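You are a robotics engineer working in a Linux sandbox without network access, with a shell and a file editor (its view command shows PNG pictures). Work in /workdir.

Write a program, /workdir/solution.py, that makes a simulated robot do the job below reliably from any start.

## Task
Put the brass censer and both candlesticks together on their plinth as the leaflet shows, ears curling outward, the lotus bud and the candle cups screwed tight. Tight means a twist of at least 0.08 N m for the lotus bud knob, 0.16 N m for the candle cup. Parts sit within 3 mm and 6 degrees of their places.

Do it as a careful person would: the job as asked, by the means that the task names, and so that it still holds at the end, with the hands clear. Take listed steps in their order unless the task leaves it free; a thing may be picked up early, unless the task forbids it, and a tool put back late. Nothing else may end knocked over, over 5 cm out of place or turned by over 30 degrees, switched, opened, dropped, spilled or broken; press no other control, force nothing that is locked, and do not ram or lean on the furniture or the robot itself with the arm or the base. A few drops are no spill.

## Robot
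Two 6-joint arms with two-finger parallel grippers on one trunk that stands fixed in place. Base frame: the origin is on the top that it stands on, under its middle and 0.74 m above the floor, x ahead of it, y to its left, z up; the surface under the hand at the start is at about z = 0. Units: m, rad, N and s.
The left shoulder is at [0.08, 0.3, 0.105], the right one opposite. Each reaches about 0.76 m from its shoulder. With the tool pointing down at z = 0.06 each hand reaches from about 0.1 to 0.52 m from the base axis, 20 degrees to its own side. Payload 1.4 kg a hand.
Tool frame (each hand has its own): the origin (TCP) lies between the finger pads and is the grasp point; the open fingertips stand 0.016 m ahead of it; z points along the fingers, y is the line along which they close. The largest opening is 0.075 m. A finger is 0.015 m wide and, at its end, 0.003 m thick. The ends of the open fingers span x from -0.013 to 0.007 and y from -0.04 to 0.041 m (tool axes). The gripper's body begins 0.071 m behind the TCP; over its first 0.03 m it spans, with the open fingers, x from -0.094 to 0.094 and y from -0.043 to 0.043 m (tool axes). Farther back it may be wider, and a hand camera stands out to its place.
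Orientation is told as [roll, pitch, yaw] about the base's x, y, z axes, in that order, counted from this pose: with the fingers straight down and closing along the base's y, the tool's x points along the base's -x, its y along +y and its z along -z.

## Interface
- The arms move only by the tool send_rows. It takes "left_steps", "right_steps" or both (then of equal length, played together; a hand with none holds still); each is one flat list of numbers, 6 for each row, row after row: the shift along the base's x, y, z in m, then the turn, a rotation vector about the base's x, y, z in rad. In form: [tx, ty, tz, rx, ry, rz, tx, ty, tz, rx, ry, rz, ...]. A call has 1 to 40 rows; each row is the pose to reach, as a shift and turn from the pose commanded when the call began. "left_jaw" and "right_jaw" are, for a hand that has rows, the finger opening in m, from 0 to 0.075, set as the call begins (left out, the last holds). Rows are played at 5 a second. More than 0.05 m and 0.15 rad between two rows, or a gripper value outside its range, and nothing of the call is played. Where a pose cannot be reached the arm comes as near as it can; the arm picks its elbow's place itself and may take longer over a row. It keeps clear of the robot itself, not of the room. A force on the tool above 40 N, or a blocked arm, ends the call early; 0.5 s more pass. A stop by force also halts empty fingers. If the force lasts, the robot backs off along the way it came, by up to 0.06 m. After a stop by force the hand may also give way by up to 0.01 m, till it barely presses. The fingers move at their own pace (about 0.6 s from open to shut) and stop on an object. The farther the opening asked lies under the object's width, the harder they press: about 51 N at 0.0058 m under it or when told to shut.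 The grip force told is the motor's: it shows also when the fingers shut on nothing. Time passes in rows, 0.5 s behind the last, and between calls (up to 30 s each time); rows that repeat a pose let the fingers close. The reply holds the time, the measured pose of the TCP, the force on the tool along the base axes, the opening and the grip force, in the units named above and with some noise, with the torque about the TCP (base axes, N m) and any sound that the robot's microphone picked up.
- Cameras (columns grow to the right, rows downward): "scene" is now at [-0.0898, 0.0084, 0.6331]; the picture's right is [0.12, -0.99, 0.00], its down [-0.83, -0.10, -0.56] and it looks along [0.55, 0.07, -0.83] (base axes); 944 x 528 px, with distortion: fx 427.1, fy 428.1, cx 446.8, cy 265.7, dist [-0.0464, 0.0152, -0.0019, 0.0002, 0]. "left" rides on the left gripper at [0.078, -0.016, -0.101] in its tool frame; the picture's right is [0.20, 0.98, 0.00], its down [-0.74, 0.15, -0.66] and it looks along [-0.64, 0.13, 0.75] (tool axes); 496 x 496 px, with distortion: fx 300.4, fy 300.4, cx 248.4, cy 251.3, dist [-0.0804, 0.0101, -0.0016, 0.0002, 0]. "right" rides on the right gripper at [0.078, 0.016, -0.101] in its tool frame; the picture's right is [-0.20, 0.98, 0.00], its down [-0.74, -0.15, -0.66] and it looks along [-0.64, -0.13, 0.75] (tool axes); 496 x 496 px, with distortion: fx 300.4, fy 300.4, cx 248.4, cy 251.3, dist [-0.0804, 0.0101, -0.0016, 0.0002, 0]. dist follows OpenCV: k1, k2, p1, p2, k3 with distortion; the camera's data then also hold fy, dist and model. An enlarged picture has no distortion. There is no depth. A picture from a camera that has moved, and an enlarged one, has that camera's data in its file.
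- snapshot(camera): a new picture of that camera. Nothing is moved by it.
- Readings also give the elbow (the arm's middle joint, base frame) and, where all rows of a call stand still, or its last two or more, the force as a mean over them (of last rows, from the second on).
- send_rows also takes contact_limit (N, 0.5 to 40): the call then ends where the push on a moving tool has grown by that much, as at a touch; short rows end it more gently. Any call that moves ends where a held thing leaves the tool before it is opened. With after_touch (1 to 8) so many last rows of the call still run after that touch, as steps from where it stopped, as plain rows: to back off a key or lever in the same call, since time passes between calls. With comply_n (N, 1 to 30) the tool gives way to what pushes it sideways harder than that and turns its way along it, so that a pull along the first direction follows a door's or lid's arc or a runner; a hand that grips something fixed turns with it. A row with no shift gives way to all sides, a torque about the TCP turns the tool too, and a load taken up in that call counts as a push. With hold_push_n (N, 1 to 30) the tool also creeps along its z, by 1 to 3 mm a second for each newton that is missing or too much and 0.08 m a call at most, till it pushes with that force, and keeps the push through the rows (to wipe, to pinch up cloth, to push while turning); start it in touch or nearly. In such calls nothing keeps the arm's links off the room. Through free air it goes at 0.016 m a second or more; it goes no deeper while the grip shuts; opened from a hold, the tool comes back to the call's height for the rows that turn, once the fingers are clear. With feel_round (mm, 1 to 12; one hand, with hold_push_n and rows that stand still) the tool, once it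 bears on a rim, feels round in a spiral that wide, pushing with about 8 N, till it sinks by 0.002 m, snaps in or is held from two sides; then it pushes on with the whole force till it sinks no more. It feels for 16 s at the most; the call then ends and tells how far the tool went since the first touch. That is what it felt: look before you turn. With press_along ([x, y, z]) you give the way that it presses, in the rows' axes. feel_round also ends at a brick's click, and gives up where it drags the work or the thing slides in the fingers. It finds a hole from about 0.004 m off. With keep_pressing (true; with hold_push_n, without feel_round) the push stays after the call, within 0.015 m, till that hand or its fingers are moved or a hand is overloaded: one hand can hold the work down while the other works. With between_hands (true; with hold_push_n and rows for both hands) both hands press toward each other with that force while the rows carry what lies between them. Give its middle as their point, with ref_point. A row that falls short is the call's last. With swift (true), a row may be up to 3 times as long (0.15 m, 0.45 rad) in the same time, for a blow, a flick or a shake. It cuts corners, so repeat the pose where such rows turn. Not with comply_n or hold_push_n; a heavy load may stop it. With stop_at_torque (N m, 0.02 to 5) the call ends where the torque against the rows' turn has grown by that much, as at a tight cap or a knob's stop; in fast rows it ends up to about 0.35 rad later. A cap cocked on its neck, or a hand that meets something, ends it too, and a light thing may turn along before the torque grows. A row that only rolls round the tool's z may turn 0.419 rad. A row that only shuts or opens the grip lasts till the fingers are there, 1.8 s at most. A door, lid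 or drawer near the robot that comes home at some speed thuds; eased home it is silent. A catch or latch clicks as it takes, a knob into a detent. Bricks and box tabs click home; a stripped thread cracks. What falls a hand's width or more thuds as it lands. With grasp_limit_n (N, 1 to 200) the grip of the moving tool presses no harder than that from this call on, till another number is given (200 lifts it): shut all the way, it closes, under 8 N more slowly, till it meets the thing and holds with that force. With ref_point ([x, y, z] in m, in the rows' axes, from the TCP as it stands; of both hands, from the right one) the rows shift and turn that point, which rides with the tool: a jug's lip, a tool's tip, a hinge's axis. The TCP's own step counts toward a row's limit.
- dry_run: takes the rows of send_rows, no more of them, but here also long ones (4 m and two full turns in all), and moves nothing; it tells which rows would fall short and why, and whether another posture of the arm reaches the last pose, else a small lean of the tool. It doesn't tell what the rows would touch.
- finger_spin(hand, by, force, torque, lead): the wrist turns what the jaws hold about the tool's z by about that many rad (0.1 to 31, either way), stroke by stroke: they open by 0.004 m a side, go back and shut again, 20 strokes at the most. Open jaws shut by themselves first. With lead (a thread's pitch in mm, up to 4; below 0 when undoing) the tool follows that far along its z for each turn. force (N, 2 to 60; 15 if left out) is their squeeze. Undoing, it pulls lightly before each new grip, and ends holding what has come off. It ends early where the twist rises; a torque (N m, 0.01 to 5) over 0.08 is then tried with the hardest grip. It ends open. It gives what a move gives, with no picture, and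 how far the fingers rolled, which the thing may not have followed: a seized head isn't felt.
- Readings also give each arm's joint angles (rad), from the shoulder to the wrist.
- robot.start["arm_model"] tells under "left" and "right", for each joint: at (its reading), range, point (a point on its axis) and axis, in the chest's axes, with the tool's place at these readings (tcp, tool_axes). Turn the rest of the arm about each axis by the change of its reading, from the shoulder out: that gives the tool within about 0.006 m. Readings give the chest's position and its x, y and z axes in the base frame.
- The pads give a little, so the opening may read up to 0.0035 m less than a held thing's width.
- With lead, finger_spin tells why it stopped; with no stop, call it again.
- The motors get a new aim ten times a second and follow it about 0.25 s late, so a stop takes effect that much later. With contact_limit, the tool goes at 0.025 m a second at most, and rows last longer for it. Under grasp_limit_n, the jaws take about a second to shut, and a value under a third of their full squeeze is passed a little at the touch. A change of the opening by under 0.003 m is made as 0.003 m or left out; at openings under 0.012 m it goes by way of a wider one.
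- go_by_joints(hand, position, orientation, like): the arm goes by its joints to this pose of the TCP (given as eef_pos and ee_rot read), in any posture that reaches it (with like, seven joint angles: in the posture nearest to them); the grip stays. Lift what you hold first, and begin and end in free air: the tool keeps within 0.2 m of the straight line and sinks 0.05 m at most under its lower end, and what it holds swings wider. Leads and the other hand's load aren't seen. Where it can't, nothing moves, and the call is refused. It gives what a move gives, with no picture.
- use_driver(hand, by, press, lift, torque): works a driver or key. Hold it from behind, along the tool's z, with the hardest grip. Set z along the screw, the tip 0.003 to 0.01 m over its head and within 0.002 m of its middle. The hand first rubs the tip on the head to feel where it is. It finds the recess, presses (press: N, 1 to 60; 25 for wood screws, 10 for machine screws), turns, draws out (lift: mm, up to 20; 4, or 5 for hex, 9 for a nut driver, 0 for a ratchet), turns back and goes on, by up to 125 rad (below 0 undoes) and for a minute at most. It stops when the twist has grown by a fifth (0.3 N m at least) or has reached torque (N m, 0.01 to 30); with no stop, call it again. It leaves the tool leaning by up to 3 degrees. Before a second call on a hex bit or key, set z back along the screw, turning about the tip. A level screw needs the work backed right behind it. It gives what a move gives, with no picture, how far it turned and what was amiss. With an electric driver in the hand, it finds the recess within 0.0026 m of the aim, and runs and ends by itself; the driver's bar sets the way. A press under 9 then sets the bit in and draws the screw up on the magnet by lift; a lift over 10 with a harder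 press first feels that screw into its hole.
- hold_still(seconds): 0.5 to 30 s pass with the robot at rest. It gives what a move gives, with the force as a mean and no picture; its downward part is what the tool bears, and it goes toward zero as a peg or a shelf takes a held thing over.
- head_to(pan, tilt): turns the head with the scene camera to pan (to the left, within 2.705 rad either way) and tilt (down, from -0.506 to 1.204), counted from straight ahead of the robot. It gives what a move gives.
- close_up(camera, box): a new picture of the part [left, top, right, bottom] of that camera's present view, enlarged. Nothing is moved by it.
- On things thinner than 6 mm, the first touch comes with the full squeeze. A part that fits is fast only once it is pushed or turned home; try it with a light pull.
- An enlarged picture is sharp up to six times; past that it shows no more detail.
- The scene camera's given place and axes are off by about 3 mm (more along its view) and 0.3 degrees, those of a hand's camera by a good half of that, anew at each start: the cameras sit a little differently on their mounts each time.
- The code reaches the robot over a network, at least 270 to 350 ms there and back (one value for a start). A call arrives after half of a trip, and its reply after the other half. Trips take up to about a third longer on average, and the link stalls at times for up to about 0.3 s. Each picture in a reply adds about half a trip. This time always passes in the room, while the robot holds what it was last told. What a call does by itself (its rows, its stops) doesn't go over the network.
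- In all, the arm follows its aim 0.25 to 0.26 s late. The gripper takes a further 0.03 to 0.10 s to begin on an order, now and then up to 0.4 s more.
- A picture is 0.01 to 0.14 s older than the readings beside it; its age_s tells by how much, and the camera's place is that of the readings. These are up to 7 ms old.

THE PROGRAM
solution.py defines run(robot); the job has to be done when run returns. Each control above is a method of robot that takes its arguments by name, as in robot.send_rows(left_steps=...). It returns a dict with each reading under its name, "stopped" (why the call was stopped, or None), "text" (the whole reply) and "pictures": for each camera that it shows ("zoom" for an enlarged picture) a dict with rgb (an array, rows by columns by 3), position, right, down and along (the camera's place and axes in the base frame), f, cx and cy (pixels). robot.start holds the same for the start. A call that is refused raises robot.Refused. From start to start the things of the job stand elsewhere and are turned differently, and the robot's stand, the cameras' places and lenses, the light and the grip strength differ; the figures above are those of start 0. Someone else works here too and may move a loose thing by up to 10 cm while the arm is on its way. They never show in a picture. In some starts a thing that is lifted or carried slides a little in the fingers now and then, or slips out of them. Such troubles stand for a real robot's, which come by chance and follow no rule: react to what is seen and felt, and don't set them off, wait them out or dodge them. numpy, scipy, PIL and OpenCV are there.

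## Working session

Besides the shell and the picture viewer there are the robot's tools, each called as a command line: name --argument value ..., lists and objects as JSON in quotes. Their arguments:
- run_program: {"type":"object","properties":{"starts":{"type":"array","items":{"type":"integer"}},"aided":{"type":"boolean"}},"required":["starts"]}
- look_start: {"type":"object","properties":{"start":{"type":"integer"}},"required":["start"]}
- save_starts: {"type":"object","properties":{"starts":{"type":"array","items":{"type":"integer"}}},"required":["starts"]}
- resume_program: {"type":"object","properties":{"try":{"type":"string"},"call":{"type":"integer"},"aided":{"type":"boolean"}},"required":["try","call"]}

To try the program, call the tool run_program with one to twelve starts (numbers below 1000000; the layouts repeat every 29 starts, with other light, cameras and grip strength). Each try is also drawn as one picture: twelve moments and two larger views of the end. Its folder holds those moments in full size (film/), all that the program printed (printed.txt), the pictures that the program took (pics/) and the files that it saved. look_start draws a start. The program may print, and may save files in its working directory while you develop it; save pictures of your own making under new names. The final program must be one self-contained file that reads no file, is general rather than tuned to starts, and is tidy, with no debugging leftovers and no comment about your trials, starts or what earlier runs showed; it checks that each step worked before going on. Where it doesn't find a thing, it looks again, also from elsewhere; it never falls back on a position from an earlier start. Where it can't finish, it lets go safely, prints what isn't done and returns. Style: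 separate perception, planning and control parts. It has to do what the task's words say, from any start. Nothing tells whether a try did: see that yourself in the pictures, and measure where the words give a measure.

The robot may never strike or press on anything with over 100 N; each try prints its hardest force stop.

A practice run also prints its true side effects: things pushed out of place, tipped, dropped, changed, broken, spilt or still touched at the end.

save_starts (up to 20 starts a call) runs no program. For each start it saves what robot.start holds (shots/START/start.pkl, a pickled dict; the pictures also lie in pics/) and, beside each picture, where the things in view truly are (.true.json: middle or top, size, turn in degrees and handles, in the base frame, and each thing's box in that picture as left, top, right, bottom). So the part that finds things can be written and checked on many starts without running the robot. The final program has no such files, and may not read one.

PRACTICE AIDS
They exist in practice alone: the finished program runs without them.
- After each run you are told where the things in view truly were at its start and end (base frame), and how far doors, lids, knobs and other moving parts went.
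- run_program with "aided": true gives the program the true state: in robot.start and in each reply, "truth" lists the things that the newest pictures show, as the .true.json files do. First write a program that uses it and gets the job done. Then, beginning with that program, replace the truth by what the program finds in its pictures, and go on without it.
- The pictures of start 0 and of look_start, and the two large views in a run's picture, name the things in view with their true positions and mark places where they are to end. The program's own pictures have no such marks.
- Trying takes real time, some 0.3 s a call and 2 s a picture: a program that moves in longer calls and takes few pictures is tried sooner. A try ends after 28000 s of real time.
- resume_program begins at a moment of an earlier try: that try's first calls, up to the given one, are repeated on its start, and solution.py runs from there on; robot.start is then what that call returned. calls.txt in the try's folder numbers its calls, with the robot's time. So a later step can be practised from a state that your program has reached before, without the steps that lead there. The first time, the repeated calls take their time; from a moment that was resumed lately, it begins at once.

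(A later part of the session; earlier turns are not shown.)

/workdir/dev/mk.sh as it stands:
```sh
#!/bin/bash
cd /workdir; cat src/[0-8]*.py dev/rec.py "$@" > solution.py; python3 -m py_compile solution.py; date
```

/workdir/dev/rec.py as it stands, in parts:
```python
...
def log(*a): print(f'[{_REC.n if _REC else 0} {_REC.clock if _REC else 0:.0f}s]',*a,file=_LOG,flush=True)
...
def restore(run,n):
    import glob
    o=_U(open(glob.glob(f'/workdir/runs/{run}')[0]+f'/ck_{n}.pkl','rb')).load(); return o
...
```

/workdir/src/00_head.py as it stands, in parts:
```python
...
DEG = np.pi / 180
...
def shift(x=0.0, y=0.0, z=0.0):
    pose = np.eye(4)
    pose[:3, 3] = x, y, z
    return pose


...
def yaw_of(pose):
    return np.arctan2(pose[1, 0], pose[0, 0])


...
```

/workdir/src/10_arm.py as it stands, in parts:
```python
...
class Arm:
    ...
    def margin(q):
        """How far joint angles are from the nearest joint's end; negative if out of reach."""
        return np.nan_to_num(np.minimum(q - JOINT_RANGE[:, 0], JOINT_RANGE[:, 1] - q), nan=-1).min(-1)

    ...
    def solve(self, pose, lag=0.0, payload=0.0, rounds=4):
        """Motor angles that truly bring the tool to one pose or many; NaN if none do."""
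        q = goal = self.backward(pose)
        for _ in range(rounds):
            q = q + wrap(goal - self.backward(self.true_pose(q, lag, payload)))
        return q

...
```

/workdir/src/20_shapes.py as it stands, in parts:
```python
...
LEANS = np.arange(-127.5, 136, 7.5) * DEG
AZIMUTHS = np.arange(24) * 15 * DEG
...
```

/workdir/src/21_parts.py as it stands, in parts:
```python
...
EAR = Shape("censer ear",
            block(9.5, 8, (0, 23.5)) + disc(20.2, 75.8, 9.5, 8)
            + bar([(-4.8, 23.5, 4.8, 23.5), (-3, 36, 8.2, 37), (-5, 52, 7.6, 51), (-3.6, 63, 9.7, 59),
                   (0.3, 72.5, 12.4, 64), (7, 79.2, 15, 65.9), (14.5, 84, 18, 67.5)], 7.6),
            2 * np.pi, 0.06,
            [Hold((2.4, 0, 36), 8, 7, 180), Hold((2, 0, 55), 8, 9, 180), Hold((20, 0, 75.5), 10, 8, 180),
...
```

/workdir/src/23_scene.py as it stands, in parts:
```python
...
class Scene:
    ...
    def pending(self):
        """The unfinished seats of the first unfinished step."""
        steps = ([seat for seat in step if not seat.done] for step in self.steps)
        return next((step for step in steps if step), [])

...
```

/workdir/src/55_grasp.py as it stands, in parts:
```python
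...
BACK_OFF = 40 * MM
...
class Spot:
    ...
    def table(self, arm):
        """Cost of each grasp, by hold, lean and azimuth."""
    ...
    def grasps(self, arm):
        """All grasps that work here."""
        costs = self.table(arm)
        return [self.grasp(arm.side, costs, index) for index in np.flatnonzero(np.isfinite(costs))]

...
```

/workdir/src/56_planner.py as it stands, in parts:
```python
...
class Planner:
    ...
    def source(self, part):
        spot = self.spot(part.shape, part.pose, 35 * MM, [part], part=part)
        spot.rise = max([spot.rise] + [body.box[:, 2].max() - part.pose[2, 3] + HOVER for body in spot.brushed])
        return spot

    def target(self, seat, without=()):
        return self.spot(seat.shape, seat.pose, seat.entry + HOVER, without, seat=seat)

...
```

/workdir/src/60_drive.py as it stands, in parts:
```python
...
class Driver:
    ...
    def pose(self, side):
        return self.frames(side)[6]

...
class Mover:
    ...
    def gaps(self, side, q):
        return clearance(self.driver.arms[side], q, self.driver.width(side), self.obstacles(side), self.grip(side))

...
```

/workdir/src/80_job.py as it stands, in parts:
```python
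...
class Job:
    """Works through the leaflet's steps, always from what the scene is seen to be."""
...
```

```bash
cd /workdir && sed -i '1a from off import things' dev/plan_test.py && dev/mk.sh && (python3 dev/plan_test.py $(seq 0 14) > /tmp/p1.txt 2>&1 &); cd /workdir; timeout 550 python3 dev/plan_test.py $(seq 15 28) > /tmp/p2.txt 2>&1; sleep 15; cat /tmp/p1.txt /tmp/p2.txt | sed 's/ ?//g'
```

```text
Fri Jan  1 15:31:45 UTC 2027
0 bud:r52/1[l30,120][r23,75] cup:r38/0[r30,105][r30,75] cup:r30/1[r30,90][l23,75] 12s
1 bud:r112/3>l45h/4[r23,120][r23,75] cup:r38/0[l30,120][r23,75] 14s
2 bud:l52/1[l23,120][l23,75] EAR!plan STEM!plan PAN!take cup:l30/1[l38,120][l23,75] 22s
3 bud:l30/2R bud:r45/0[r30,120][r23,75] cup:l38/0[l30,120][l23,75] cup:r38/0[r30,135][r23,75] 14s
4 bud:l38/2R bud:l38/0[l23,120][l23,75] EAR!plan cup:l38/0[l30,120][l23,75] 13s
5 cup:l38/0[l30,120][l23,75] cup:r38/1[r23,105][r23,75] 11s
6 bud:r30/3R bud:r45/0[l23,120][l23,75] cup:r38/0[r23,120][r23,75] cup:l38/1[l23,105][l23,75] 14s
7 bud:r52/1[r23,120][r23,75] cup:l38/0[r23,120][r23,75] cup:r38/0[r23,120][r23,75] 11s
8 bud:l38/3R bud:l38/0[r23,135][r23,75] cup:l38/0[l23,120][l23,75] 12s
9 cup:r38/0[r30,135][r23,75] cup:l38/0[l30,135][l23,75] 12s
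10 bud:r120/3>l30h/3[l23,120][l23,75] PAN!take cup:l30/0[r23,120][r23,75] 16s
11 cup:l38/0[r30,135][r23,75] CUP!plan 11s
12 bud:r68/4[l23,120][l23,75] cup:r38/0[r30,135][r23,75] cup:l38/0[l23,105][l23,75] 13s
13 FOOT!take BUD!take cup:l38/0[l30,120][l23,75] cup:r38/1[r23,120][r23,75] 11s
15 bud:r52/1[l23,120][l23,75] EAR!plan cup:l38/0[l30,135][l23,75] 14s
16 bud:r60/1[l30,135][l23,75] EAR!plan cup:l38/0[r23,120][r23,75] 14s
17 bud:r68/1[r30,120][r23,75] cup:l30/1[l30,120][l23,75] 14s
18 bud:l68/2[l23,120][l23,75] EAR!plan cup:l38/0[l30,120][l23,75] 12s
19 bud:r52/1[r30,135][r23,75] NECK!take cup:r38/0[l38,135][l23,75] cup:r38/1[r23,105][r23,75] 11s
20 BUD!plan EAR!plan cup:l30/1[l23,120][l23,75] 12s
21 BUD!plan cup:l38/0[l23,120][l23,75] 15s
22 bud:r105/3>l23h/4[l23,120][l23,75] cup:l52/1[r30,120][r23,75] 14s
23 bud:r52/1[r30,120][r23,75] cup:l45/0[l23,120][l23,75] cup:l52/1[r23,120][r23,75] 13s
24 bud:l38/2R bud:l38/0[l23,135][l23,75] EAR!plan cup:l38/0[l23,120][l23,75] 10s
25 bud:r60/3[r23,120][r23,75] cup:l38/0[r30,135][r23,75] 10s
26 bud:l38/2R bud:l38/1[l23,105][l23,75] EAR!plan cup:l38/0[l23,120][l23,75] 11s
27 BUD!plan cup:l38/0[l38,135][l23,75] 14s
28 bud:r60/1[l23,120][l23,75] EAR!plan NECK!take cup:l45/0[r23,120][r23,75] 12s
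```

```bash
cd /workdir && cat > dev/few.py <<'E'
Job.TRIES_FOR_A_STEP=7
E
dev/mk.sh dev/few.py
```

```text
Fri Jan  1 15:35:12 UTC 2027
```

run_program --starts '[0,1,2,13]' --aided true

```text
start 0: the program ran to its end; ended at 494 s after 332 calls; force stops 0; side effects: none; picture: runs/021_start0/film.png
truly, at the start (base frame, m): altar plinth middle [0.258, -0.02, 0.013], turned -12.0 degrees; censer stand middle [0.333, 0.228, 0.028], turned -26.0 degrees; censer bowl middle [0.136, 0.492, 0.038], turned 87.0 degrees; censer ear middle [0.241, -0.176, 0.048], turned -89.0 degrees; censer ear middle [0.286, -0.176, 0.048], turned -89.0 degrees; censer lid middle [0.286, -0.295, 0.022], turned 179.0 degrees; candlestick foot middle [0.364, 0.338, 0.074], turned -110.0 degrees; fluted stem middle [0.266, 0.534, 0.025], turned 1.0 degrees; drip pan middle [0.442, 0.466, 0.008], turned 101.0 degrees; candlestick foot middle [0.422, 0.123, 0.074], turned 23.0 degrees; drip pan middle [0.424, -0.419, 0.008], turned 66.0 degrees; plain neck middle [0.47, -0.305, 0.019], turned 178.0 degrees; lotus bud knob middle [0.526, -0.255, 0.013], turned 107.0 degrees; candle cup middle [0.182, 0.21, 0.017], turned 177.0 degrees; candle cup middle [0.419, -0.195, 0.017], turned -109.0 degrees; ear block middle [0.264, -0.166, 0.013], turned -89.0 degrees
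truly, at the end (base frame, m): altar plinth middle [0.257, -0.02, 0.013], turned -12.0 degrees; censer stand middle [0.256, -0.02, 0.048], turned -12.0 degrees; censer bowl middle [0.136, 0.492, 0.038], turned 87.0 degrees; censer ear middle [0.241, -0.176, 0.048], turned -89.0 degrees; censer ear middle [0.286, -0.176, 0.048], turned -89.0 degrees; censer lid middle [0.286, -0.295, 0.022], turned 179.0 degrees; candlestick foot middle [0.129, 0.007, 0.094], turned 136.0 degrees; drip pan middle [0.442, 0.466, 0.008], turned 101.0 degrees; plain neck middle [0.219, 0.461, 0.019], turned -104.0 degrees; candlestick foot middle [0.287, 0.121, 0.074], turned 9.0 degrees; drip pan middle [0.424, -0.419, 0.008], turned 66.0 degrees; plain neck middle [0.47, -0.305, 0.019], turned 178.0 degrees; lotus bud knob middle [0.526, -0.255, 0.013], turned 107.0 degrees; candle cup middle [0.182, 0.21, 0.017], turned 177.0 degrees; candle cup middle [0.419, -0.195, 0.017], turned -109.0 degrees
Stopped: the left arm has no clear way. Not done: candlestick foot not in place, candlestick foot not in place, censer bowl not in place, censer lid not in place, lotus bud not in place, censer ear not in place, censer ear not in place, fluted stem not in place, fluted stem not in place, drip pan not in place, drip pan not in place, plain neck not in place, plain neck not in place, candle cup not in place, candle cup not in place.

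start 1: the program ran to its end; ended at 355 s after 237 calls; force stops 0; side effects: none; picture: runs/021_start1/film.png
truly, at the start (base frame, m): altar plinth middle [0.283, -0.154, 0.013], turned -76.0 degrees; censer stand middle [0.455, -0.142, 0.028], turned -59.0 degrees; censer bowl middle [0.249, 0.156, 0.038], turned 103.0 degrees; censer ear middle [0.267, -0.422, 0.048], turned -94.0 degrees; censer ear middle [0.312, -0.425, 0.048], turned -94.0 degrees; censer lid middle [0.142, -0.41, 0.022], turned -168.0 degrees; candlestick foot middle [0.444, 0.252, 0.074], turned 80.0 degrees; fluted stem middle [0.18, 0.286, 0.025], turned -172.0 degrees; drip pan middle [0.394, 0.129, 0.008], turned 65.0 degrees; plain neck middle [0.518, 0.143, 0.019], turned 166.0 degrees; candlestick foot middle [0.455, -0.249, 0.074], turned -95.0 degrees; fluted stem middle [0.161, -0.622, 0.025], turned 150.0 degrees; drip pan middle [0.42, -0.472, 0.008], turned -30.0 degrees; plain neck middle [0.328, -0.568, 0.019], turned 159.0 degrees; lotus bud knob middle [0.167, -0.512, 0.013], turned -56.0 degrees; candle cup middle [0.26, 0.266, 0.017], turned 31.0 degrees
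truly, at the end (base frame, m): altar plinth middle [0.283, -0.154, 0.013], turned -76.0 degrees; censer stand middle [0.282, -0.155, 0.048], turned -76.0 degrees; censer bowl middle [0.249, 0.156, 0.038], turned 103.0 degrees; censer ear middle [0.267, -0.422, 0.048], turned -94.0 degrees; censer ear middle [0.312, -0.425, 0.048], turned -94.0 degrees; censer lid middle [0.142, -0.41, 0.022], turned -168.0 degrees; candlestick foot middle [0.251, -0.026, 0.094], turned 4.0 degrees; fluted stem middle [0.18, 0.286, 0.025], turned -172.0 degrees; drip pan middle [0.394, 0.129, 0.008], turned 65.0 degrees; plain neck middle [0.518, 0.143, 0.019], turned 166.0 degrees; candlestick foot middle [0.387, -0.002, 0.074], turned -65.0 degrees; drip pan middle [0.42, -0.472, 0.008], turned -30.0 degrees; candle cup middle [0.26, 0.266, 0.017], turned 31.0 degrees; candle cup middle [0.329, -0.495, 0.017], turned 12.0 degrees; ear block middle [0.29, -0.413, 0.013], turned -94.0 degrees
Stopped: the candlestick foot has shifted in the fingers. Not done: candlestick foot not in place, candlestick foot not in place, censer bowl not in place, censer lid not in place, lotus bud not in place, censer ear not in place, censer ear not in place, fluted stem not in place, fluted stem not in place, drip pan not in place, drip pan not in place, plain neck not in place, plain neck not in place, candle cup not in place, candle cup not in place.

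start 2: the program ran to its end; ended at 1236 s after 720 calls; force stops 0; side effects: al ear is still touched; picture: runs/021_start2/film.png
truly, at the start (base frame, m): altar plinth middle [0.321, 0.36, 0.013], turned 7.0 degrees; censer stand middle [0.318, 0.138, 0.028], turned 127.0 degrees; censer bowl middle [0.294, 0.562, 0.038], turned -7.0 degrees; censer ear middle [0.166, 0.056, 0.048], turned -92.0 degrees; censer ear middle [0.211, 0.054, 0.048], turned -92.0 degrees; censer lid middle [0.197, -0.166, 0.022], turned 82.0 degrees; candlestick foot middle [0.459, 0.669, 0.074], turned 95.0 degrees; fluted stem middle [0.139, 0.638, 0.025], turned 72.0 degrees; drip pan middle [0.511, 0.563, 0.008], turned -171.0 degrees; plain neck middle [0.125, 0.468, 0.019], turned -67.0 degrees; candlestick foot middle [0.462, 0.129, 0.074], turned -99.0 degrees; fluted stem middle [0.159, 0.134, 0.025], turned -6.0 degrees; drip pan middle [0.593, -0.068, 0.008], turned -56.0 degrees; plain neck middle [0.339, -0.08, 0.019], turned 103.0 degrees; lotus bud knob middle [0.426, 0.058, 0.013], turned -92.0 degrees; candle cup middle [0.203, 0.778, 0.017], turned 53.0 degrees
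truly, at the end (base frame, m): altar plinth middle [0.321, 0.36, 0.013], turned 7.0 degrees; censer stand middle [0.32, 0.36, 0.048], turned -174.0 degrees; censer bowl middle [0.32, 0.36, 0.103], turned 3.0 degrees; censer ear middle [0.386, 0.364, 0.139], turned 3.0 degrees; censer ear middle [0.163, -0.645, 0.232], turned 105.0 degrees; censer lid middle [0.32, 0.361, 0.155], turned -133.0 degrees; candlestick foot middle [0.453, 0.374, 0.094], turned -165.0 degrees; drip pan middle [0.511, 0.563, 0.008], turned -171.0 degrees; candlestick foot middle [0.19, 0.345, 0.094], turned -62.0 degrees; fluted stem middle [0.159, 0.134, 0.025], turned -6.0 degrees; drip pan middle [0.593, -0.068, 0.008], turned -56.0 degrees; plain neck middle [0.339, -0.08, 0.019], turned 103.0 degrees; lotus bud knob middle [0.32, 0.361, 0.188], turned -99.0 degrees; candle cup middle [0.423, -0.108, 0.017], turned 116.0 degrees
Stopped: there is no place to set the censer ear down. Not done: censer ear not in place, fluted stem not in place, fluted stem not in place, drip pan not in place, drip pan not in place, plain neck not in place, plain neck not in place, candle cup not in place, candle cup not in place.

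start 13: the program ran to its end; ended at 393 s after 288 calls; force stops 0; side effects: none; picture: runs/021_start13/film.png
truly, at the start (base frame, m): altar plinth middle [0.3, -0.053, 0.013], turned 76.0 degrees; censer stand middle [0.465, -0.11, 0.028], turned 23.0 degrees; censer bowl middle [0.218, 0.271, 0.038], turned -8.0 degrees; censer ear middle [0.252, -0.297, 0.048], turned -91.0 degrees; censer ear middle [0.297, -0.298, 0.048], turned -91.0 degrees; censer lid middle [0.573, -0.348, 0.022], turned 28.0 degrees; candlestick foot middle [0.612, 0.319, 0.074], turned -20.0 degrees; drip pan middle [0.415, 0.256, 0.008], turned 55.0 degrees; plain neck middle [0.325, 0.244, 0.019], turned 117.0 degrees; candlestick foot middle [0.369, -0.292, 0.074], turned 91.0 degrees; drip pan middle [0.46, -0.241, 0.008], turned -95.0 degrees; plain neck middle [0.109, -0.172, 0.019], turned -44.0 degrees; lotus bud knob middle [0.166, -0.303, 0.012], turned -122.0 degrees; candle cup middle [0.41, 0.382, 0.017], turned -29.0 degrees; candle cup middle [0.134, -0.524, 0.017], turned 40.0 degrees; ear block middle [0.275, -0.287, 0.013], turned -91.0 degrees
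truly, at the end (base frame, m): altar plinth middle [0.3, -0.053, 0.013], turned 76.0 degrees; censer stand middle [0.299, -0.054, 0.048], turned 76.0 degrees; censer bowl middle [0.218, 0.271, 0.038], turned -8.0 degrees; censer ear middle [0.252, -0.297, 0.048], turned -91.0 degrees; censer ear middle [0.297, -0.298, 0.048], turned -91.0 degrees; censer lid middle [0.573, -0.348, 0.022], turned 28.0 degrees; candlestick foot middle [0.331, 0.076, 0.094], turned -84.0 degrees; fluted stem middle [0.131, 0.391, 0.025], turned -9.0 degrees; drip pan middle [0.415, 0.256, 0.008], turned 55.0 degrees; plain neck middle [0.325, 0.244, 0.019], turned 117.0 degrees; candlestick foot middle [0.268, -0.18, 0.094], turned 151.0 degrees; fluted stem middle [0.209, -0.396, 0.025], turned 81.0 degrees; drip pan middle [0.46, -0.241, 0.008], turned -95.0 degrees; plain neck middle [0.109, -0.172, 0.019], turned -44.0 degrees; lotus bud knob middle [0.166, -0.303, 0.012], turned -122.0 degrees; candle cup middle [0.41, 0.382, 0.017], turned -29.0 degrees
Stopped: the candlestick foot does not sit right. Not done: candlestick foot not in place, censer bowl not in place, censer lid not in place, lotus bud not in place, censer ear not in place, censer ear not in place, fluted stem not in place, fluted stem not in place, drip pan not in place, drip pan not in place, plain neck not in place, plain neck not in place, candle cup not in place, candle cup not in place.
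```

```bash
cd /workdir && cat > dev/lg.sh <<'E'
#!/bin/bash
# lg.sh RUN [from to] [pattern]
f=/workdir/runs/$1/log.txt
if [ -z "$2" ]; then grep -E 'MOVE|TROUBLE|SEAT|STOPPED|says|LEAFLET|HANDOVER|SET DOWN|STROKE|END' $f | grep -v "every row is in reach" | cut -c1-${W:-170}
else awk -F'[][ ]' -v a=$2 -v b=$3 '$2>=a && $2<=b' $f | grep -E "${4:-.}" | grep -v "CHECKPOINT\|every row is in reach" | sed 's/  */ /g; s/\[ /[/g' | cut -c1-${W:-230}; fi
E
chmod +x dev/lg.sh; dev/lg.sh 021_start13; dev/lg.sh 021_start13 115 200
```

```text
[113 177s] LEAFLET [(array([ 0.62 , -0.025,  0.   ]), 1, array([-0.089, -0.229,  0.   ]), array([0.172, 0.221, 0.285]))] MISSING []
[116 180s] MOVE censer stand [ 0.466 -0.111  0.   ] right 0 23 0.3 (True, array([ 0.3  , -0.053,  0.02 ]))
[146 220s]   SEAT censer stand [ 0.7 -0.5  0.7] 0.7
[146 220s] MOVE candlestick foot [ 0.37  -0.294  0.   ] right 1 0 1.3 (True, array([ 0.269, -0.181,  0.02 ]))
[176 258s]   SEAT candlestick foot [0.5 1.2 0.8] 0.8
[176 258s] MOVE candlestick foot [0.614 0.319 0.   ] left 0 38 1.8 (True, array([0.332, 0.075, 0.02 ]))
[208 304s]   SEAT candlestick foot [0.6 2.5 1.9] 1.9
[208 304s] TROUBLE the candlestick foot does not sit right
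[208 304s] MOVE candlestick foot [0.332 0.075 0.023] left 0 38 1.5 (True, array([0.332, 0.075, 0.02 ]))
[241 339s]   SEAT candlestick foot [1.1 2.6 2. ] 2.0
[241 339s] TROUBLE the candlestick foot does not sit right
[241 339s] MOVE candlestick foot [0.332 0.076 0.023] left 0 38 1.5 (True, array([0.332, 0.075, 0.02 ]))
[287 387s]   SEAT candlestick foot [0.8 2.3 0.9] 0.9
[287 387s] TROUBLE the candlestick foot does not sit right
[288 393s] END ['candlestick foot not in place', 'censer bowl not in place', 'censer lid not in place', 'lotus bud not in place', 'censer ear not in place', 'censer ear n
[116 180s] MOVE censer stand [0.466 -0.111 0. ] right 0 23 0.3 (True, array([0.3 , -0.053, 0.02 ]))
[119 189s] scan scene []
[120 189s] scan right []
[123 192s] locate stand [-0.1 -0.2 -0.1 -0.1 -0. -0.3] 0.79 110:0.88,158:0.73 ERR[0.8 -1.1 -0.6] cam[0.1 -0.5 0.1]
[126 197s] at grasp [-0.6 -0.1 0.7 0.2 -0. -0.1]
[127 199s] shut 0.0429 56.9
[128 201s] lifted [-0.8 -0.4 -5.6 -0.3 0.6 0.1] 0.0429
[130 201s] grip stand [0.2 -0.5 1.1 0.5 -0.1 0.3] 0.86 71:0.87,159:0.86 ERR[0.6 -1.3 0.3] cam[0.5 0.2 -0.6]
[130 201s] centre right [-3. -0.7 2.3]
[133 206s] scan scene [(' lid', 0.83, 0.75, 0.2)]
[134 206s] scan right []
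[137 209s] grip stand [-0.4 -0.2 -0.4 0.2 0.1 0.2] 0.83 123:0.82,157:0.85 ERR[0.8 -0.4 0.5] | stack [0.2 -0. -0. -0. 0. 0. ] 0.89 120:0.89,88:0.89 cam[-0.2 0.1 0.1]
[140 212s] grip stand [-0.3 0.2 -0.3 -0.3 0.1 0.2] 0.84 119:0.84,159:0.84 ERR[-0.1 -0.7 0.1] | stack [-0. -0. -0. -0. 0. -0.] 0.89 117:0.89,102:0.89 cam[0.2 0. 0.1]
[140 212s] miss [-0.4 0.2 4.1 -0.3 0.1 0.1] 0.0429
[141 215s] home [-1.3 -1. 0.4 -0. 0.2 0.1] [1.8, 1.1, 5.2]
[146 220s] inspect stand [1.2 0.3 -0.5 -0.1 -0.7 -0. ] 0.82 43:0.85,90:0.81 ERR[0.7 0.2 -0.5] | stack [-0.1 -0. 0. 0. 0. -0. ] 0.89 127:0.89,115:0.88 cam[-0.4 -0.8 -0.1]
[146 220s] SEAT censer stand [0.7 -0.5 0.7] 0.7
[146 220s] MOVE candlestick foot [0.37 -0.294 0. ] right 1 0 1.3 (True, array([0.269, -0.181, 0.02 ]))
[148 225s] scan scene []
[149 225s] scan right [('foot', 0.98, 0.74, 0.21)]
[152 229s] locate foot [-0.2 0.3 0.2 0. -0. 1.2] 0.84 169:0.84,161:0.84 ERR[0.6 -1.4 0.2] cam[0.3 -0.4 -0.6]
[155 233s] at grasp [0.3 -0.1 0.4 -0. -0. 0. ]
[156 235s] shut 0.0054 56.6
[157 237s] lifted [0.5 0.5 -0.3 0.2 0.1 -0. ] 0.0054
[159 237s] grip foot [1.6 0. 0.7 0.2 -0.2 -0.1] 0.84 118:0.86,109:0.81 ERR[1.2 -1. 0.2] cam[-0.5 -0. -0.2]
[159 237s] centre right [-0.8 -0.5 3. ]
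[161 240s] scan scene []
[162 240s] scan right []
[165 244s] grip foot [-0.1 -2. -0.7 -0.3 -0.2 -0.4] 0.78 121:0.82,117:0.74 ERR[1.2 -0.7 0.7] | stack [0.2 0.3 -0. -0. 0. 0. ] 0.89 153:0.89,131:0.89 cam[-0.6 -1. 0.4]
[167 249s] settle [-0.1 -1. 2.9 -0.2 0.2 -0.1]
[168 250s] settle [-0. 0.5 2.4 0.2 -0. 0. ]
[170 250s] grip foot [-0.3 -0.6 0.7 -0.2 0.2 0.1] 0.75 118:0.77,104:0.72 ERR[-0. -0.9 0.6] | stack [-0.1 0.2 0. -0. 0. -0. ] 0.87 157:0.85,123:0.89 cam[0.1 -0.1 -0.2]
[170 250s] miss [-0.2 -0.4 3.1 -0. 0.2 0.1] 0.0054
[171 253s] home [-0.6 -0.2 0.9 -0.1 -0.1 0.1] [-0.3, 0.0, 4.6]
[176 258s] inspect foot [-0.1 0.2 1.2 -0.6 -0.6 0.2] 0.75 105:0.74,150:0.75 ERR[-0.4 -0.1 1.7] | stack [0. -0.2 0. -0. 0. 0. ] 0.88 158:0.88,146:0.88 cam[-0.2 -0.1 -0.3]
[176 258s] SEAT candlestick foot [0.5 1.2 0.8] 0.8
[176 258s] MOVE candlestick foot [0.614 0.319 0. ] left 0 38 1.8 (True, array([0.332, 0.075, 0.02 ]))
[179 269s] scan scene []
[180 269s] scan left []
[183 272s] locate foot [-0.2 0.5 -0.2 0. 0.1 -1.1] 0.83 163:0.83,105:0.83 ERR[1.4 0.3 -0.2] cam[0.5 -1.7 0.5]
[186 277s] at grasp [0.5 0.2 -0.6 0.1 -0.1 0. ]
[187 279s] shut 0.0051 57.1
[188 281s] lifted [1.2 -0. 1. -0.1 0.1 -0.2] 0.0051
[190 281s] grip foot [1.2 0.1 -0.8 -0. -0.1 0.2] 0.80 144:0.85,56:0.69 ERR[2.6 0.5 -2.5] cam[-0.1 0.3 1.6]
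[190 281s] centre left [2.4 -0.6 7.5]
[192 286s] scan scene [(' lid', 1.0, 0.75, 0.21)]
[193 286s] scan left [('neck', 0.55, 0.67, 0.24)]
[196 289s] grip foot [0.8 -0.8 -0.1 -0.2 -0.3 0.9] 0.77 146:0.79,56:0.70 ERR[3.2 0.6 -2. ] | stack [0. -0.3 0. -0. 0. -0.1] 0.87 124:0.88,127:0.86 cam[-0.6 0.6 -0.2]
[198 294s] settle [-0.8 -0.3 4.5 -0.1 0.1 -0. ]
[199 295s] settle [-0.9 -0.5 2.3 -0.2 0.3 -0.1]
[200 296s] settle [0.1 0.2 2.1 0.1 0.1 0. ]
```

```bash
cd /workdir && cat dev/mont.py; python3 dev/mont.py 021_start13 400 4 c176 c208 c196 c241
```

```text
exec(open('/workdir/dev/ofl.py').read())
# mont.py run W cols n1 fN(fit at call N) run:n ...
run,W,cols=sys.argv[1],int(sys.argv[2]),int(sys.argv[3]); ims=[]
for n in sys.argv[4:]:
    if ':' in n: run,n=n.split(':')
    if n[0] in 'fc':
        ks=[k for k in fits(run) if k['n']==int(n[1:])]; k=max(ks,key=lambda k:k['support'][0]); ims+=show_fit(run,k,W,n[0]=='c')
    else:
        im=raw(run,int(n)); ims.append(label(cv2.resize(im,None,fx=W/im.shape[1],fy=W/im.shape[1],interpolation=cv2.INTER_AREA),run[4:]+' '+n))
sheet(ims,W,cols)
```

View /tmp/m.png

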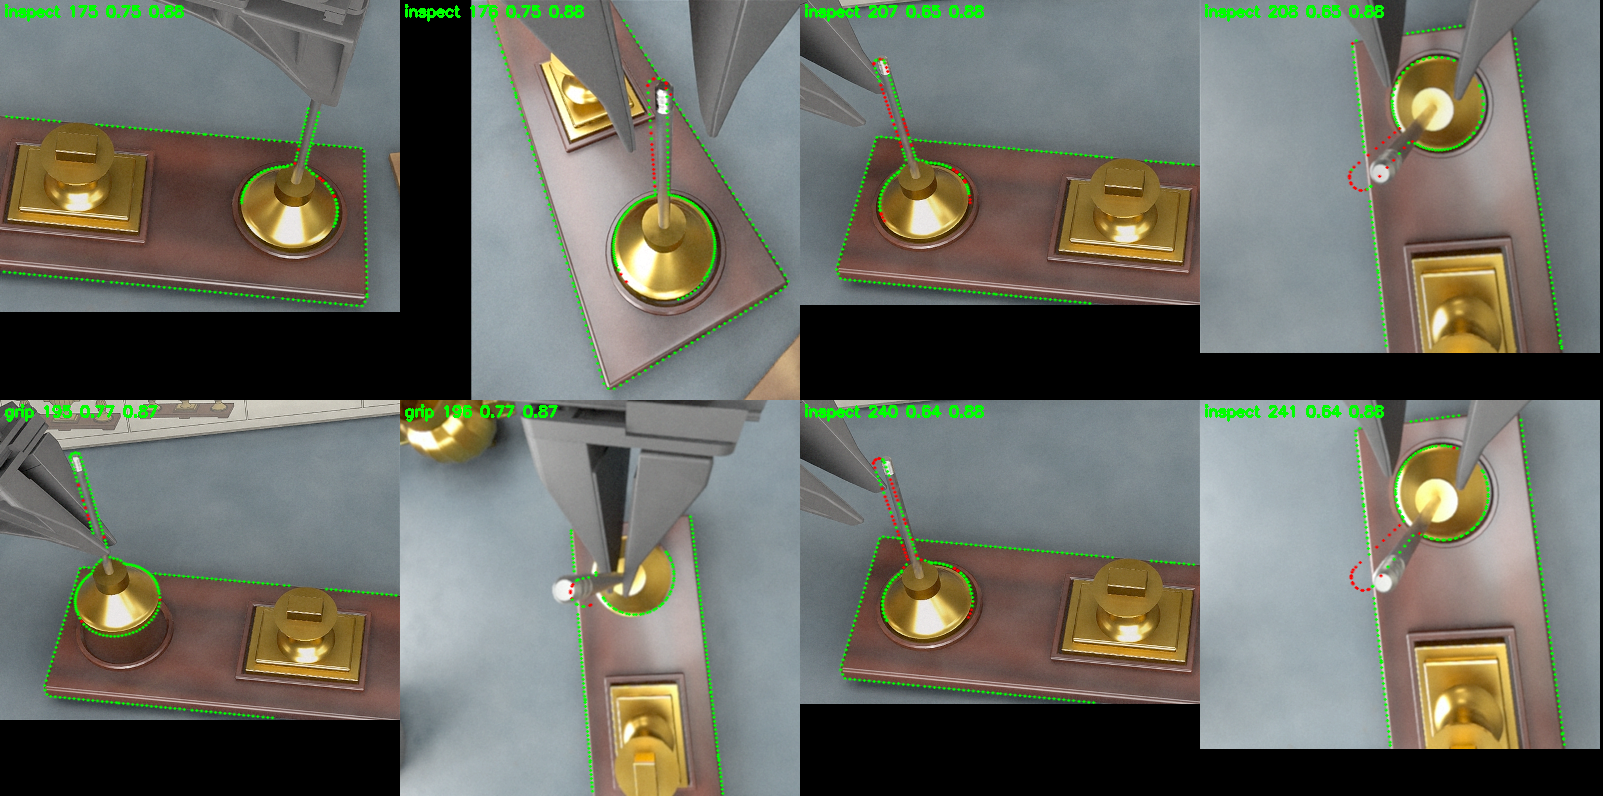

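```bash
cd /workdir && dev/lg.sh 021_start0; echo; dev/lg.sh 021_start1; echo; W=150 dev/lg.sh 021_start2
```

```text
[137 216s] LEAFLET [(array([0.608, 0.103, 0.   ]), 0, array([-0.094, -0.229,  0.   ]), array([0.166, 0.219, 0.285]))] MISSING []
[140 219s] MOVE censer stand [0.335 0.228 0.   ] left 0 23 0.4 (True, array([ 0.26 , -0.021,  0.02 ]))
[187 275s]   SEAT censer stand [0.5 1.5 3.1] 3.1
[187 275s] TROUBLE the censer stand does not sit right
[187 275s] MOVE censer stand [ 0.26  -0.022  0.022] right 0 23 0.3 (True, array([ 0.26 , -0.022,  0.02 ]))
[225 324s]   SEAT censer stand [ 1.6 -0.5  1.2] 1.2
[225 324s] MOVE candlestick foot [0.367 0.34  0.   ] left 1 8 1.4 (True, array([0.133, 0.005, 0.02 ]))
[261 374s]   SEAT candlestick foot [0.4 4.  0.8] 0.8
[261 374s] TROUBLE the candlestick foot does not sit right
[261 374s] MOVE candlestick foot [0.13  0.006 0.024] right 1 8 1.5 (True, array([0.13 , 0.005, 0.02 ]))
[293 421s]   SEAT candlestick foot [0.5 2.2 0.3] 0.3
[293 421s] TROUBLE the candlestick foot does not sit right
[293 421s] MOVE candlestick foot [0.425 0.123 0.   ] left 0 30 1.5 (True, array([0.13 , 0.006, 0.02 ]))
[308 451s] TROUBLE the left arm has no clear way
[308 451s] TROUBLE the left arm has no clear way
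[319 469s] TROUBLE the left arm has no clear way
[319 469s] SET DOWN [0.29 0.12 0.  ]
[332 494s] END ['candlestick foot not in place', 'candlestick foot not in place', 'censer bowl not in place', 'censer lid not in place', 'lotus bud not in place', 'censer

[98 150s] LEAFLET [(array([ 0.616, -0.124,  0.   ]), 0, array([-0.092, -0.227,  0.   ]), array([0.168, 0.221, 0.285]))] MISSING []
[101 153s] MOVE censer stand [ 0.456 -0.142  0.   ] right 0 23 0.3 (True, array([ 0.283, -0.155,  0.02 ]))
[134 193s]   SEAT censer stand [1.2 0.1 0.5] 0.5
[134 193s] MOVE candlestick foot [0.446 0.252 0.   ] left 1 8 1.3 (True, array([ 0.251, -0.027,  0.02 ]))
[173 246s]   SEAT candlestick foot [0.6 5.5 3.2] 3.2
[173 246s] TROUBLE the candlestick foot does not sit right
[173 246s] MOVE candlestick foot [ 0.457 -0.25   0.   ] right 0 38 1.5 (True, array([ 0.252, -0.027,  0.02 ]))
[187 270s] TROUBLE the right arm has no clear way
[187 270s] TROUBLE the right arm has no clear way
[197 291s] TROUBLE the right arm has no clear way
[207 305s] TROUBLE the right arm has no clear way
[217 320s] SET DOWN [0.15 0.08 0.  ]
[224 332s] TROUBLE the candlestick foot has shifted in the fingers
[224 332s] SET DOWN [0.39 0.   0.  ]
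[237 355s] END ['candlestick foot not in place', 'candlestick foot not in place', 'censer bowl not in place', 'censer lid not in place', 'lotus bud not in place', 'censer

[159 285s] LEAFLET [(array([0.599, 0.243, 0.   ]), -1, array([-0.082, -0.211,  0.   ]), array([0.179, 0.228, 0.285]))] MISSING ['censer ear']
[238 466s] MOVE censer stand [0.317 0.139 0.   ] left 0 23 0.3 (True, array([0.321, 0.36 , 0.02 ]))
[269 506s]   SEAT censer stand [ 0.9 -0.3  0.7] 0.7
[269 506s] MOVE candlestick foot [0.462 0.131 0.   ] left 1 15 1.9 (True, array([0.19 , 0.346, 0.02 ]))
[301 546s]   SEAT candlestick foot [0.6 1.8 0.5] 0.5
[301 546s] MOVE candlestick foot [0.46  0.673 0.   ] left 0 38 1.9 (True, array([0.451, 0.376, 0.02 ]))
[338 596s]   SEAT candlestick foot [ 4.  -2.1  0.9] 0.9
[338 596s] TROUBLE the candlestick foot does not sit right
[338 596s] MOVE candlestick foot [0.455 0.377 0.018] left 0 38 1.6 (True, array([0.451, 0.376, 0.02 ]))
[372 629s]   SEAT candlestick foot [ 3.7 -1.2  1.4] 1.4
[372 629s] MOVE censer bowl [0.295 0.564 0.   ] left 0 15 0.8 (True, array([0.319, 0.36 , 0.066]))
[408 673s]   SEAT censer bowl [1.3 0.9 0.7] 0.4
[408 673s] MOVE censer lid [ 0.197 -0.165  0.   ] left 0 30 0.3 (True, array([0.32 , 0.36 , 0.134]))
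[449 723s]   SEAT censer lid [0.6 0.1 0.5] 0.5
[449 723s] MOVE lotus bud [0.425 0.04  0.011] left 0 45 1.3 (True, array([0.32 , 0.36 , 0.168]))
[466 746s] TROUBLE things have been moved
[470 749s] TROUBLE things have been moved
[502 788s]   SEAT lotus bud [0.2 5.9 0.3] 0.3
[502 788s] STROKE left 3.0 23 [285. 330. 225.] 4.5
[507 793s]   SEAT lotus bud [0.6 6.7 0.1] 0.1
[536 869s]   SEAT lotus bud [1.4 4.8 0.7] 0.7
[563 942s]   SEAT lotus bud [1.3 2.8 1. ] 1.0
[590 1015s]   SEAT lotus bud [1.2 1.  1.1] 1.1
[609 1065s]   SEAT lotus bud [0.2 0.1 1. ] 1.0
[613 1072s] STROKE left 16.0 23 [285. 315. 240.] 5.7
[618 1075s]   SEAT lotus bud [0.4 0.7 0.6] 0.6
[623 1086s] send_rows STOPPED stopped in row 4 (left hand): the torque grew by the amount asked; the commanded pose is now the measured one ['stopped 
[627 1092s] send_rows STOPPED stopped in row 3 (left hand): the torque grew by the amount asked; the commanded pose is now the measured one ['stopped 
[638 1113s]   SEAT lotus bud [1.2 1.  0.6] 0.6
[638 1113s] MOVE censer ear [0.165 0.071 0.004] left 1 23 0.8 (True, array([0.373, 0.366, 0.095]))
[672 1158s]   SEAT censer ear [ 4.  -0.6  1.3] 0.8
[672 1158s] MOVE censer ear [0.21  0.069 0.004] right 2 23 0.2 None
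[687 1182s] TROUBLE there is no place to set the censer ear down
[687 1182s] TROUBLE there is no place to set the censer ear down
[697 1195s] TROUBLE there is no place to set the censer ear down
[708 1208s] TROUBLE there is no place to set the censer ear down
[719 1222s] TROUBLE there is no place to set the censer ear down
[720 1236s] END ['censer ear not in place', 'fluted stem not in place', 'fluted stem not in place', 'drip pan not in place', 'drip pan not in place', 
```

```bash
cd /workdir && ls runs/021_start2/ck_* | tr '\n' ' '; cat > /tmp/t10.py <<'E'
exec(open('/workdir/dev/ofl.py').read())
job=restore('021_start2',672); sc=job.scene; pl=job.planner
seat=sc.pending()[0]; part=[p for p in sc.loose if p.shape is EAR][0]
print('seat',seat.pose[:3,3],yaw_of(seat.pose)/DEG,'part',part.pose[:3,3],yaw_of(part.pose)/DEG)
for nm,spot in(('src',pl.source(part)),('tgt',pl.target(seat))):
    for s,arm in pl.arms.items():
        T=spot.table(arm)
        print(nm,s,[(h,int(AZIMUTHS[a]/DEG+.5),int(LEANS[np.isfinite(T[h,:,a])].min()/DEG),int(LEANS[np.isfinite(T[h,:,a])].max()/DEG),round(float(T[h,:,a].min()),1)) for h in range(len(T)) for a in range(24) if np.isfinite(T[h,:,a]).any()])
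# why not
spot=pl.target(seat); arm=pl.arms['left']
for h,hold in enumerate(EAR.holds):
  for a in np.flatnonzero(hold.fits):
    tools=spot.pose@EAR.grasps[h][:,a]; q=arm.solve(tools); m=arm.margin(q); q2=arm.solve(shift(z=spot.rise)@tools); q3=arm.solve(tools@shift(z=-BACK_OFF)); ok=m>0
    if ok.any(): print(h,a*15,[(int(l/DEG),round(x,2),round(y,2),round(z,2),round(g*1e3)) for l,x,y,z,g in zip(LEANS[ok],m[ok].tolist(),arm.margin(q2)[ok].tolist(),arm.margin(q3)[ok].tolist(),spot.gaps(arm,q[ok],hold,True))][::2])
E
python3 /tmp/t10.py; python3 dev/mont.py 021_start2 530 3 c672 686
```

```text
runs/021_start2/ck_159.pkl runs/021_start2/ck_251.pkl runs/021_start2/ck_269.pkl runs/021_start2/ck_283.pkl runs/021_start2/ck_301.pkl runs/021_start2/ck_314.pkl runs/021_start2/ck_338.pkl runs/021_start2/ck_350.pkl runs/021_start2/ck_372.pkl runs/021_start2/ck_385.pkl runs/021_start2/ck_408.pkl runs/021_start2/ck_422.pkl runs/021_start2/ck_449.pkl runs/021_start2/ck_463.pkl runs/021_start2/ck_466.pkl runs/021_start2/ck_470.pkl runs/021_start2/ck_502.pkl runs/021_start2/ck_638.pkl runs/021_start2/ck_652.pkl runs/021_start2/ck_672.pkl runs/021_start2/ck_687.pkl runs/021_start2/ck_697.pkl runs/021_start2/ck_708.pkl seat [0.2675 0.3578 0.095 ] -176.10112359069575 part [0.2102 0.0695 0.0039] -89.56644174206589
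src left [(0, 0, -7, 59, 0.5), (1, 0, -7, 67, 0.2), (2, 0, 0, 75, 0.2)]
src right [(0, 180, 0, 52, 0.6), (1, 180, 0, 59, 0.5), (2, 180, 0, 67, 0.2), (4, 90, 45, 45, 2.6), (5, 90, 37, 45, 1.7)]
tgt left [(0, 180, 14, 45, 0.6), (1, 180, 14, 45, 0.7), (2, 180, 22, 52, 0.7)]
tgt right [(3, 270, 67, 67, 1.8), (4, 270, 67, 67, 1.9), (5, 270, 67, 67, 2.5)]
0 180 [(-7, 0.02, -0.1, -0.14, -1), (7, 0.24, 0.12, 0.08, 2), (22, 0.45, 0.33, 0.28, 10), (37, 0.65, 0.55, 0.47, 10), (52, 0.53, 0.65, 0.56, 3), (67, 0.31, 0.42, 0.29, -1), (82, 0.07, 0.16, -3.25, 1)]
1 180 [(0, 0.06, -0.06, -0.1, 4), (14, 0.28, 0.16, 0.12, 10), (29, 0.49, 0.38, 0.32, 10), (45, 0.69, 0.59, 0.5, 10), (59, 0.49, 0.58, 0.46, 1), (75, 0.26, 0.33, 0.19, 1)]
2 180 [(7, 0.07, -0.04, -0.09, 21), (22, 0.27, 0.16, 0.11, 22), (37, 0.47, 0.37, 0.29, 22), (52, 0.62, 0.57, 0.43, 10), (67, 0.38, 0.44, 0.4, 0), (82, 0.11, 0.2, -0.48, -4)]
3 90 [(-52, 0.01, -0.11, -0.17, 4), (-37, 0.08, -0.04, -0.1, 4), (-22, 0.11, -0.01, -0.05, 2), (-7, 0.11, -0.01, -0.05, 1), (7, 0.06, -0.06, -0.1, 1)]
3 270 [(-22, 0.0, -0.12, -0.16, 2), (-7, 0.08, -0.04, -0.08, 1), (7, 0.12, 0.0, -0.04, 1), (22, 0.12, 0.0, -0.06, 1), (37, 0.05, -0.07, -0.15, 1)]
4 90 [(-45, 0.01, -0.11, -0.17, 6), (-29, 0.06, -0.06, -0.11, 6), (-14, 0.08, -0.04, -0.08, 1), (0, 0.05, -0.06, -0.1, 1)]
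4 270 [(-14, 0.0, -0.12, -0.16, 1), (0, 0.06, -0.05, -0.09, 1), (14, 0.09, -0.03, -0.08, 1), (29, 0.05, -0.06, -0.13, 1)]
5 90 [(-37, 0.02, -0.1, -0.15, 7), (-22, 0.06, -0.06, -0.11, 3), (-7, 0.06, -0.06, -0.1, 1), (7, 0.01, -0.11, -0.15, 1)]
5 270 [(-7, 0.02, -0.09, -0.14, 1), (7, 0.07, -0.05, -0.09, 1), (22, 0.06, -0.05, -0.11, 2)]
```

View /tmp/m.png

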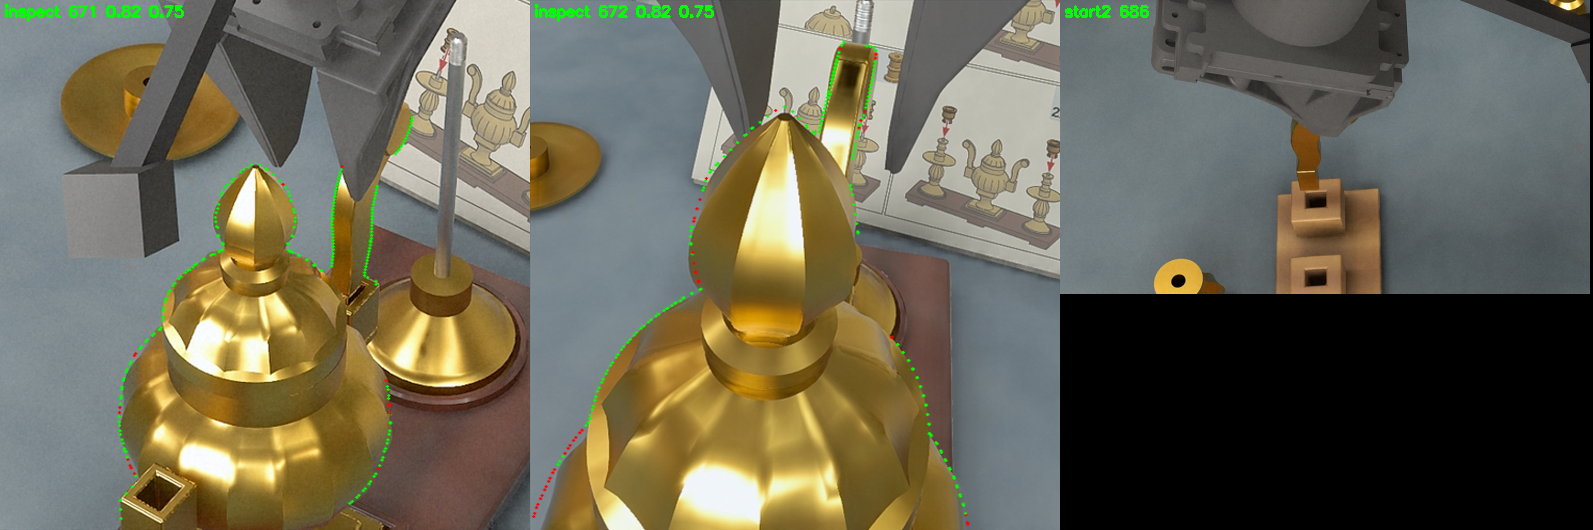

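```bash
cd /workdir && for s in 0 1 2; do echo start $s; grep -E " (locate|grip|inspect|offered) " runs/021_start$s/log.txt | sed -E 's/^\[([0-9]+) [0-9]+s\] +([a-z]{3})[a-z]* +([a-z]+) .*\] (0\.[0-9]+) [0-9].*ERR(\[[^]]*\]).*/\1\2:\3\5/' | grep -v " 0\.[0-9][0-9] " | sed 's/  */ /g; s/\[ /[/; s/ \]/]/' | tr '\n' ' ' | cut -c1-2600; echo; done; dev/lg.sh 021_start0 160 187 "miss|home|inspect"
```

```text
start 0
148loc:stand[2.4 0.1 -0.4] 155gri:stand[2.5 -0.2 0.2] 161gri:stand[1.7 -1.4 1.3] 168gri:stand[1.4 -1.6 1.] 173gri:stand[1.7 -1.9 0.2] 178gri:stand[4.1 -2. 1.] 181gri:stand[4.8 -2.1 0.8] 187ins:stand[4.5 -3. 1.5] 194loc:stand[1.6 -1.4 3.] 202gri:stand[1.4 -1.8 1.6] 207gri:stand[4.8 -2.1 0.9] 214gri:stand[4.8 -2.2 0.5] 219gri:stand[5.4 -1.8 0.9] 225ins:stand[6.8 -1.1 -0.5] 232loc:foot[2.5 0.9 0.3] 239gri:foot[2.5 -0.3 0.] 246gri:foot[2. -1. 1.2] 250gri:foot[1. -1.3 0.9] 255gri:foot[1.3 -0.1 1.2] 261ins:foot[3.2 -1.1 4.5] 268loc:foot[2.4 -1.2 5.2] 275gri:foot[3.2 -1. 1.1] 280gri:foot[2.4 -1.6 0.9] 287gri:foot[1.1 -1. 1.5] 293ins:foot[0.6 -1. 2.7] 301loc:foot[2.2 -0.2 0.3] 308gri:foot[1.7 -1. 1.1] 325gri:foot[1.2 0.1 1.3] 331loc:foot[1.1 -0.1 1.5] 

start 1
108loc:stand[1.3 0. -0.6] 115gri:stand[1.6 -0.6 -0.7] 121gri:stand[0.8 -0.2 -0.2] 128gri:stand[0.4 -0.7 0.2] 134ins:stand[-0. -0.5 0.1] 141loc:foot[1.1 0. 0.2] 148gri:foot[0.9 -0.1 0.5] 154gri:foot[-0.2 -0.8 1.1] 161gri:foot[-0.2 -0.5 2.4] 167gri:foot[-0.4 -0.5 2.5] 173ins:foot[4.3 -0.8 5.9] 180loc:foot[1.9 -0.6 -0.1] 187gri:foot[2.2 -0.9 -1.] 224gri:foot[1.4 -0.3 -2.] 230gri:foot[2.2 -0.6 -1.6] 236loc:foot[2.5 -1.1 -0.5] 

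start 2
244loc:stand[0.7 1.3 -1.] 251gri:stand[0.7 0.8 -0.9] 257gri:stand[-0.2 1. 0.2] 263gri:stand[0.3 1.5 0.] 269ins:stand[0.2 2. -0.3] 276loc:foot[-0.1 0.9 0.1] 283gri:foot[0.4 0.4 -0.5] 289gri:foot[-0.4 0.4 2.] 295gri:foot[-0.3 0.5 1.8] 301ins:foot[-0.6 0.5 2.3] 307loc:foot[-0.9 1.6 0.5] 314gri:foot[0.6 2.2 -0.2] 320gri:foot[-0.6 0.7 0.6] 325gri:foot[-0.7 1.2 1.6] 328gri:foot[-1.3 0.8 1.] 332gri:foot[-0.8 1. 1.7] 338ins:foot[0.5 1.5 -1.6] 343loc:foot[1.1 0.1 -2.] 350gri:foot[-1.1 -0.4 2.8] 355gri:foot[-0.8 1.2 0.9] 359gri:foot[-0.9 1.3 0.2] 362gri:foot[-1.8 1.4 1.4] 366gri:foot[-2.6 0.4 1.9] 372ins:foot[-0.2 1.3 -0.7] 378loc:bowl[-0.1 1.3 -0.1] 385gri:bowl[-1. 1.3 0.3] 391gri:bowl[-1. 0.2 1.5] 399gri:bowl[-1. 1. 1.7] 402gri:bowl[-0.8 0. 1.8] 408ins:bowl[-0.9 0.6 0.9] 415loc:r[0.1 1.2 -0.4] 422gri:r[-0.6 0.6 -0.4] 429gri:r[-0.3 -0.3 0.6] 434gri:r[-1. -0.8 0.7] 437gri:r[-1.5 -0.3 0.5] 440gri:r[-0.4 0.4 0.7] 443gri:r[0.4 0.4 -0.3] 449ins:r[0.4 0.3 0.1] 455loc:s[-0.1 1. 0.4] 463gri:s[1.2 0.5 -0.2] 488gri:s[0.6 -0.1 0.5] 494gri:s[0. 0.3 0.6] 502ins:s[-0.1 0.6 0.4] 507ins:s[-0.4 0.3 1.2] 536ins:s[-0.2 -0.3 1.3] 563ins:s[0.5 0.2 0.3] 590ins:s[0.4 -0.2 0.5] 609ins:s[0.8 0.6 0.6] 618ins:s[0.7 0.5 1.2] 638ins:s[-0.6 0.1 1.5] 645loc:r[-0.3 0.5 -1.5] 652gri:r[0.5 -0.5 1.] 659gri:r[-0.1 0.3 1.2] 665gri:r[-0.2 -0.2 -1.6] 672ins:r[2.4 2.1 -2.] 680loc:r[0.3 1.3 -1.9] 687gri:r[-0.4 0.4 -0.2] 

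[168 255s] miss [-0.5 -0.9 2. 0.1 0.2 0.2] 0.0428
[173 260s] miss [0.1 1.4 2.2 0.1 -0.2 -0. ] 0.0428
[178 265s] miss [2.2 -0.8 3. -0.1 -0.1 0. ] 0.0428
[181 267s] miss [0.2 0.6 2.8 0.3 0.4 0.2] 0.0428
[182 270s] home [1.4 -0.6 0.3 -0. -0.5 -0.1] [1.6, 0.3, 4.5]
[187 275s] inspect stand [-2.2 0.6 1.5 0.7 3. 0.3] 0.72 47:0.56,183:0.77 ERR[4.5 -3. 1.5] | stack [0.1 -0.3 0. -0. 0. -0.2] 0.73 64:0.58,117:0.81 cam[0.7 -0.5 -0.1]
```

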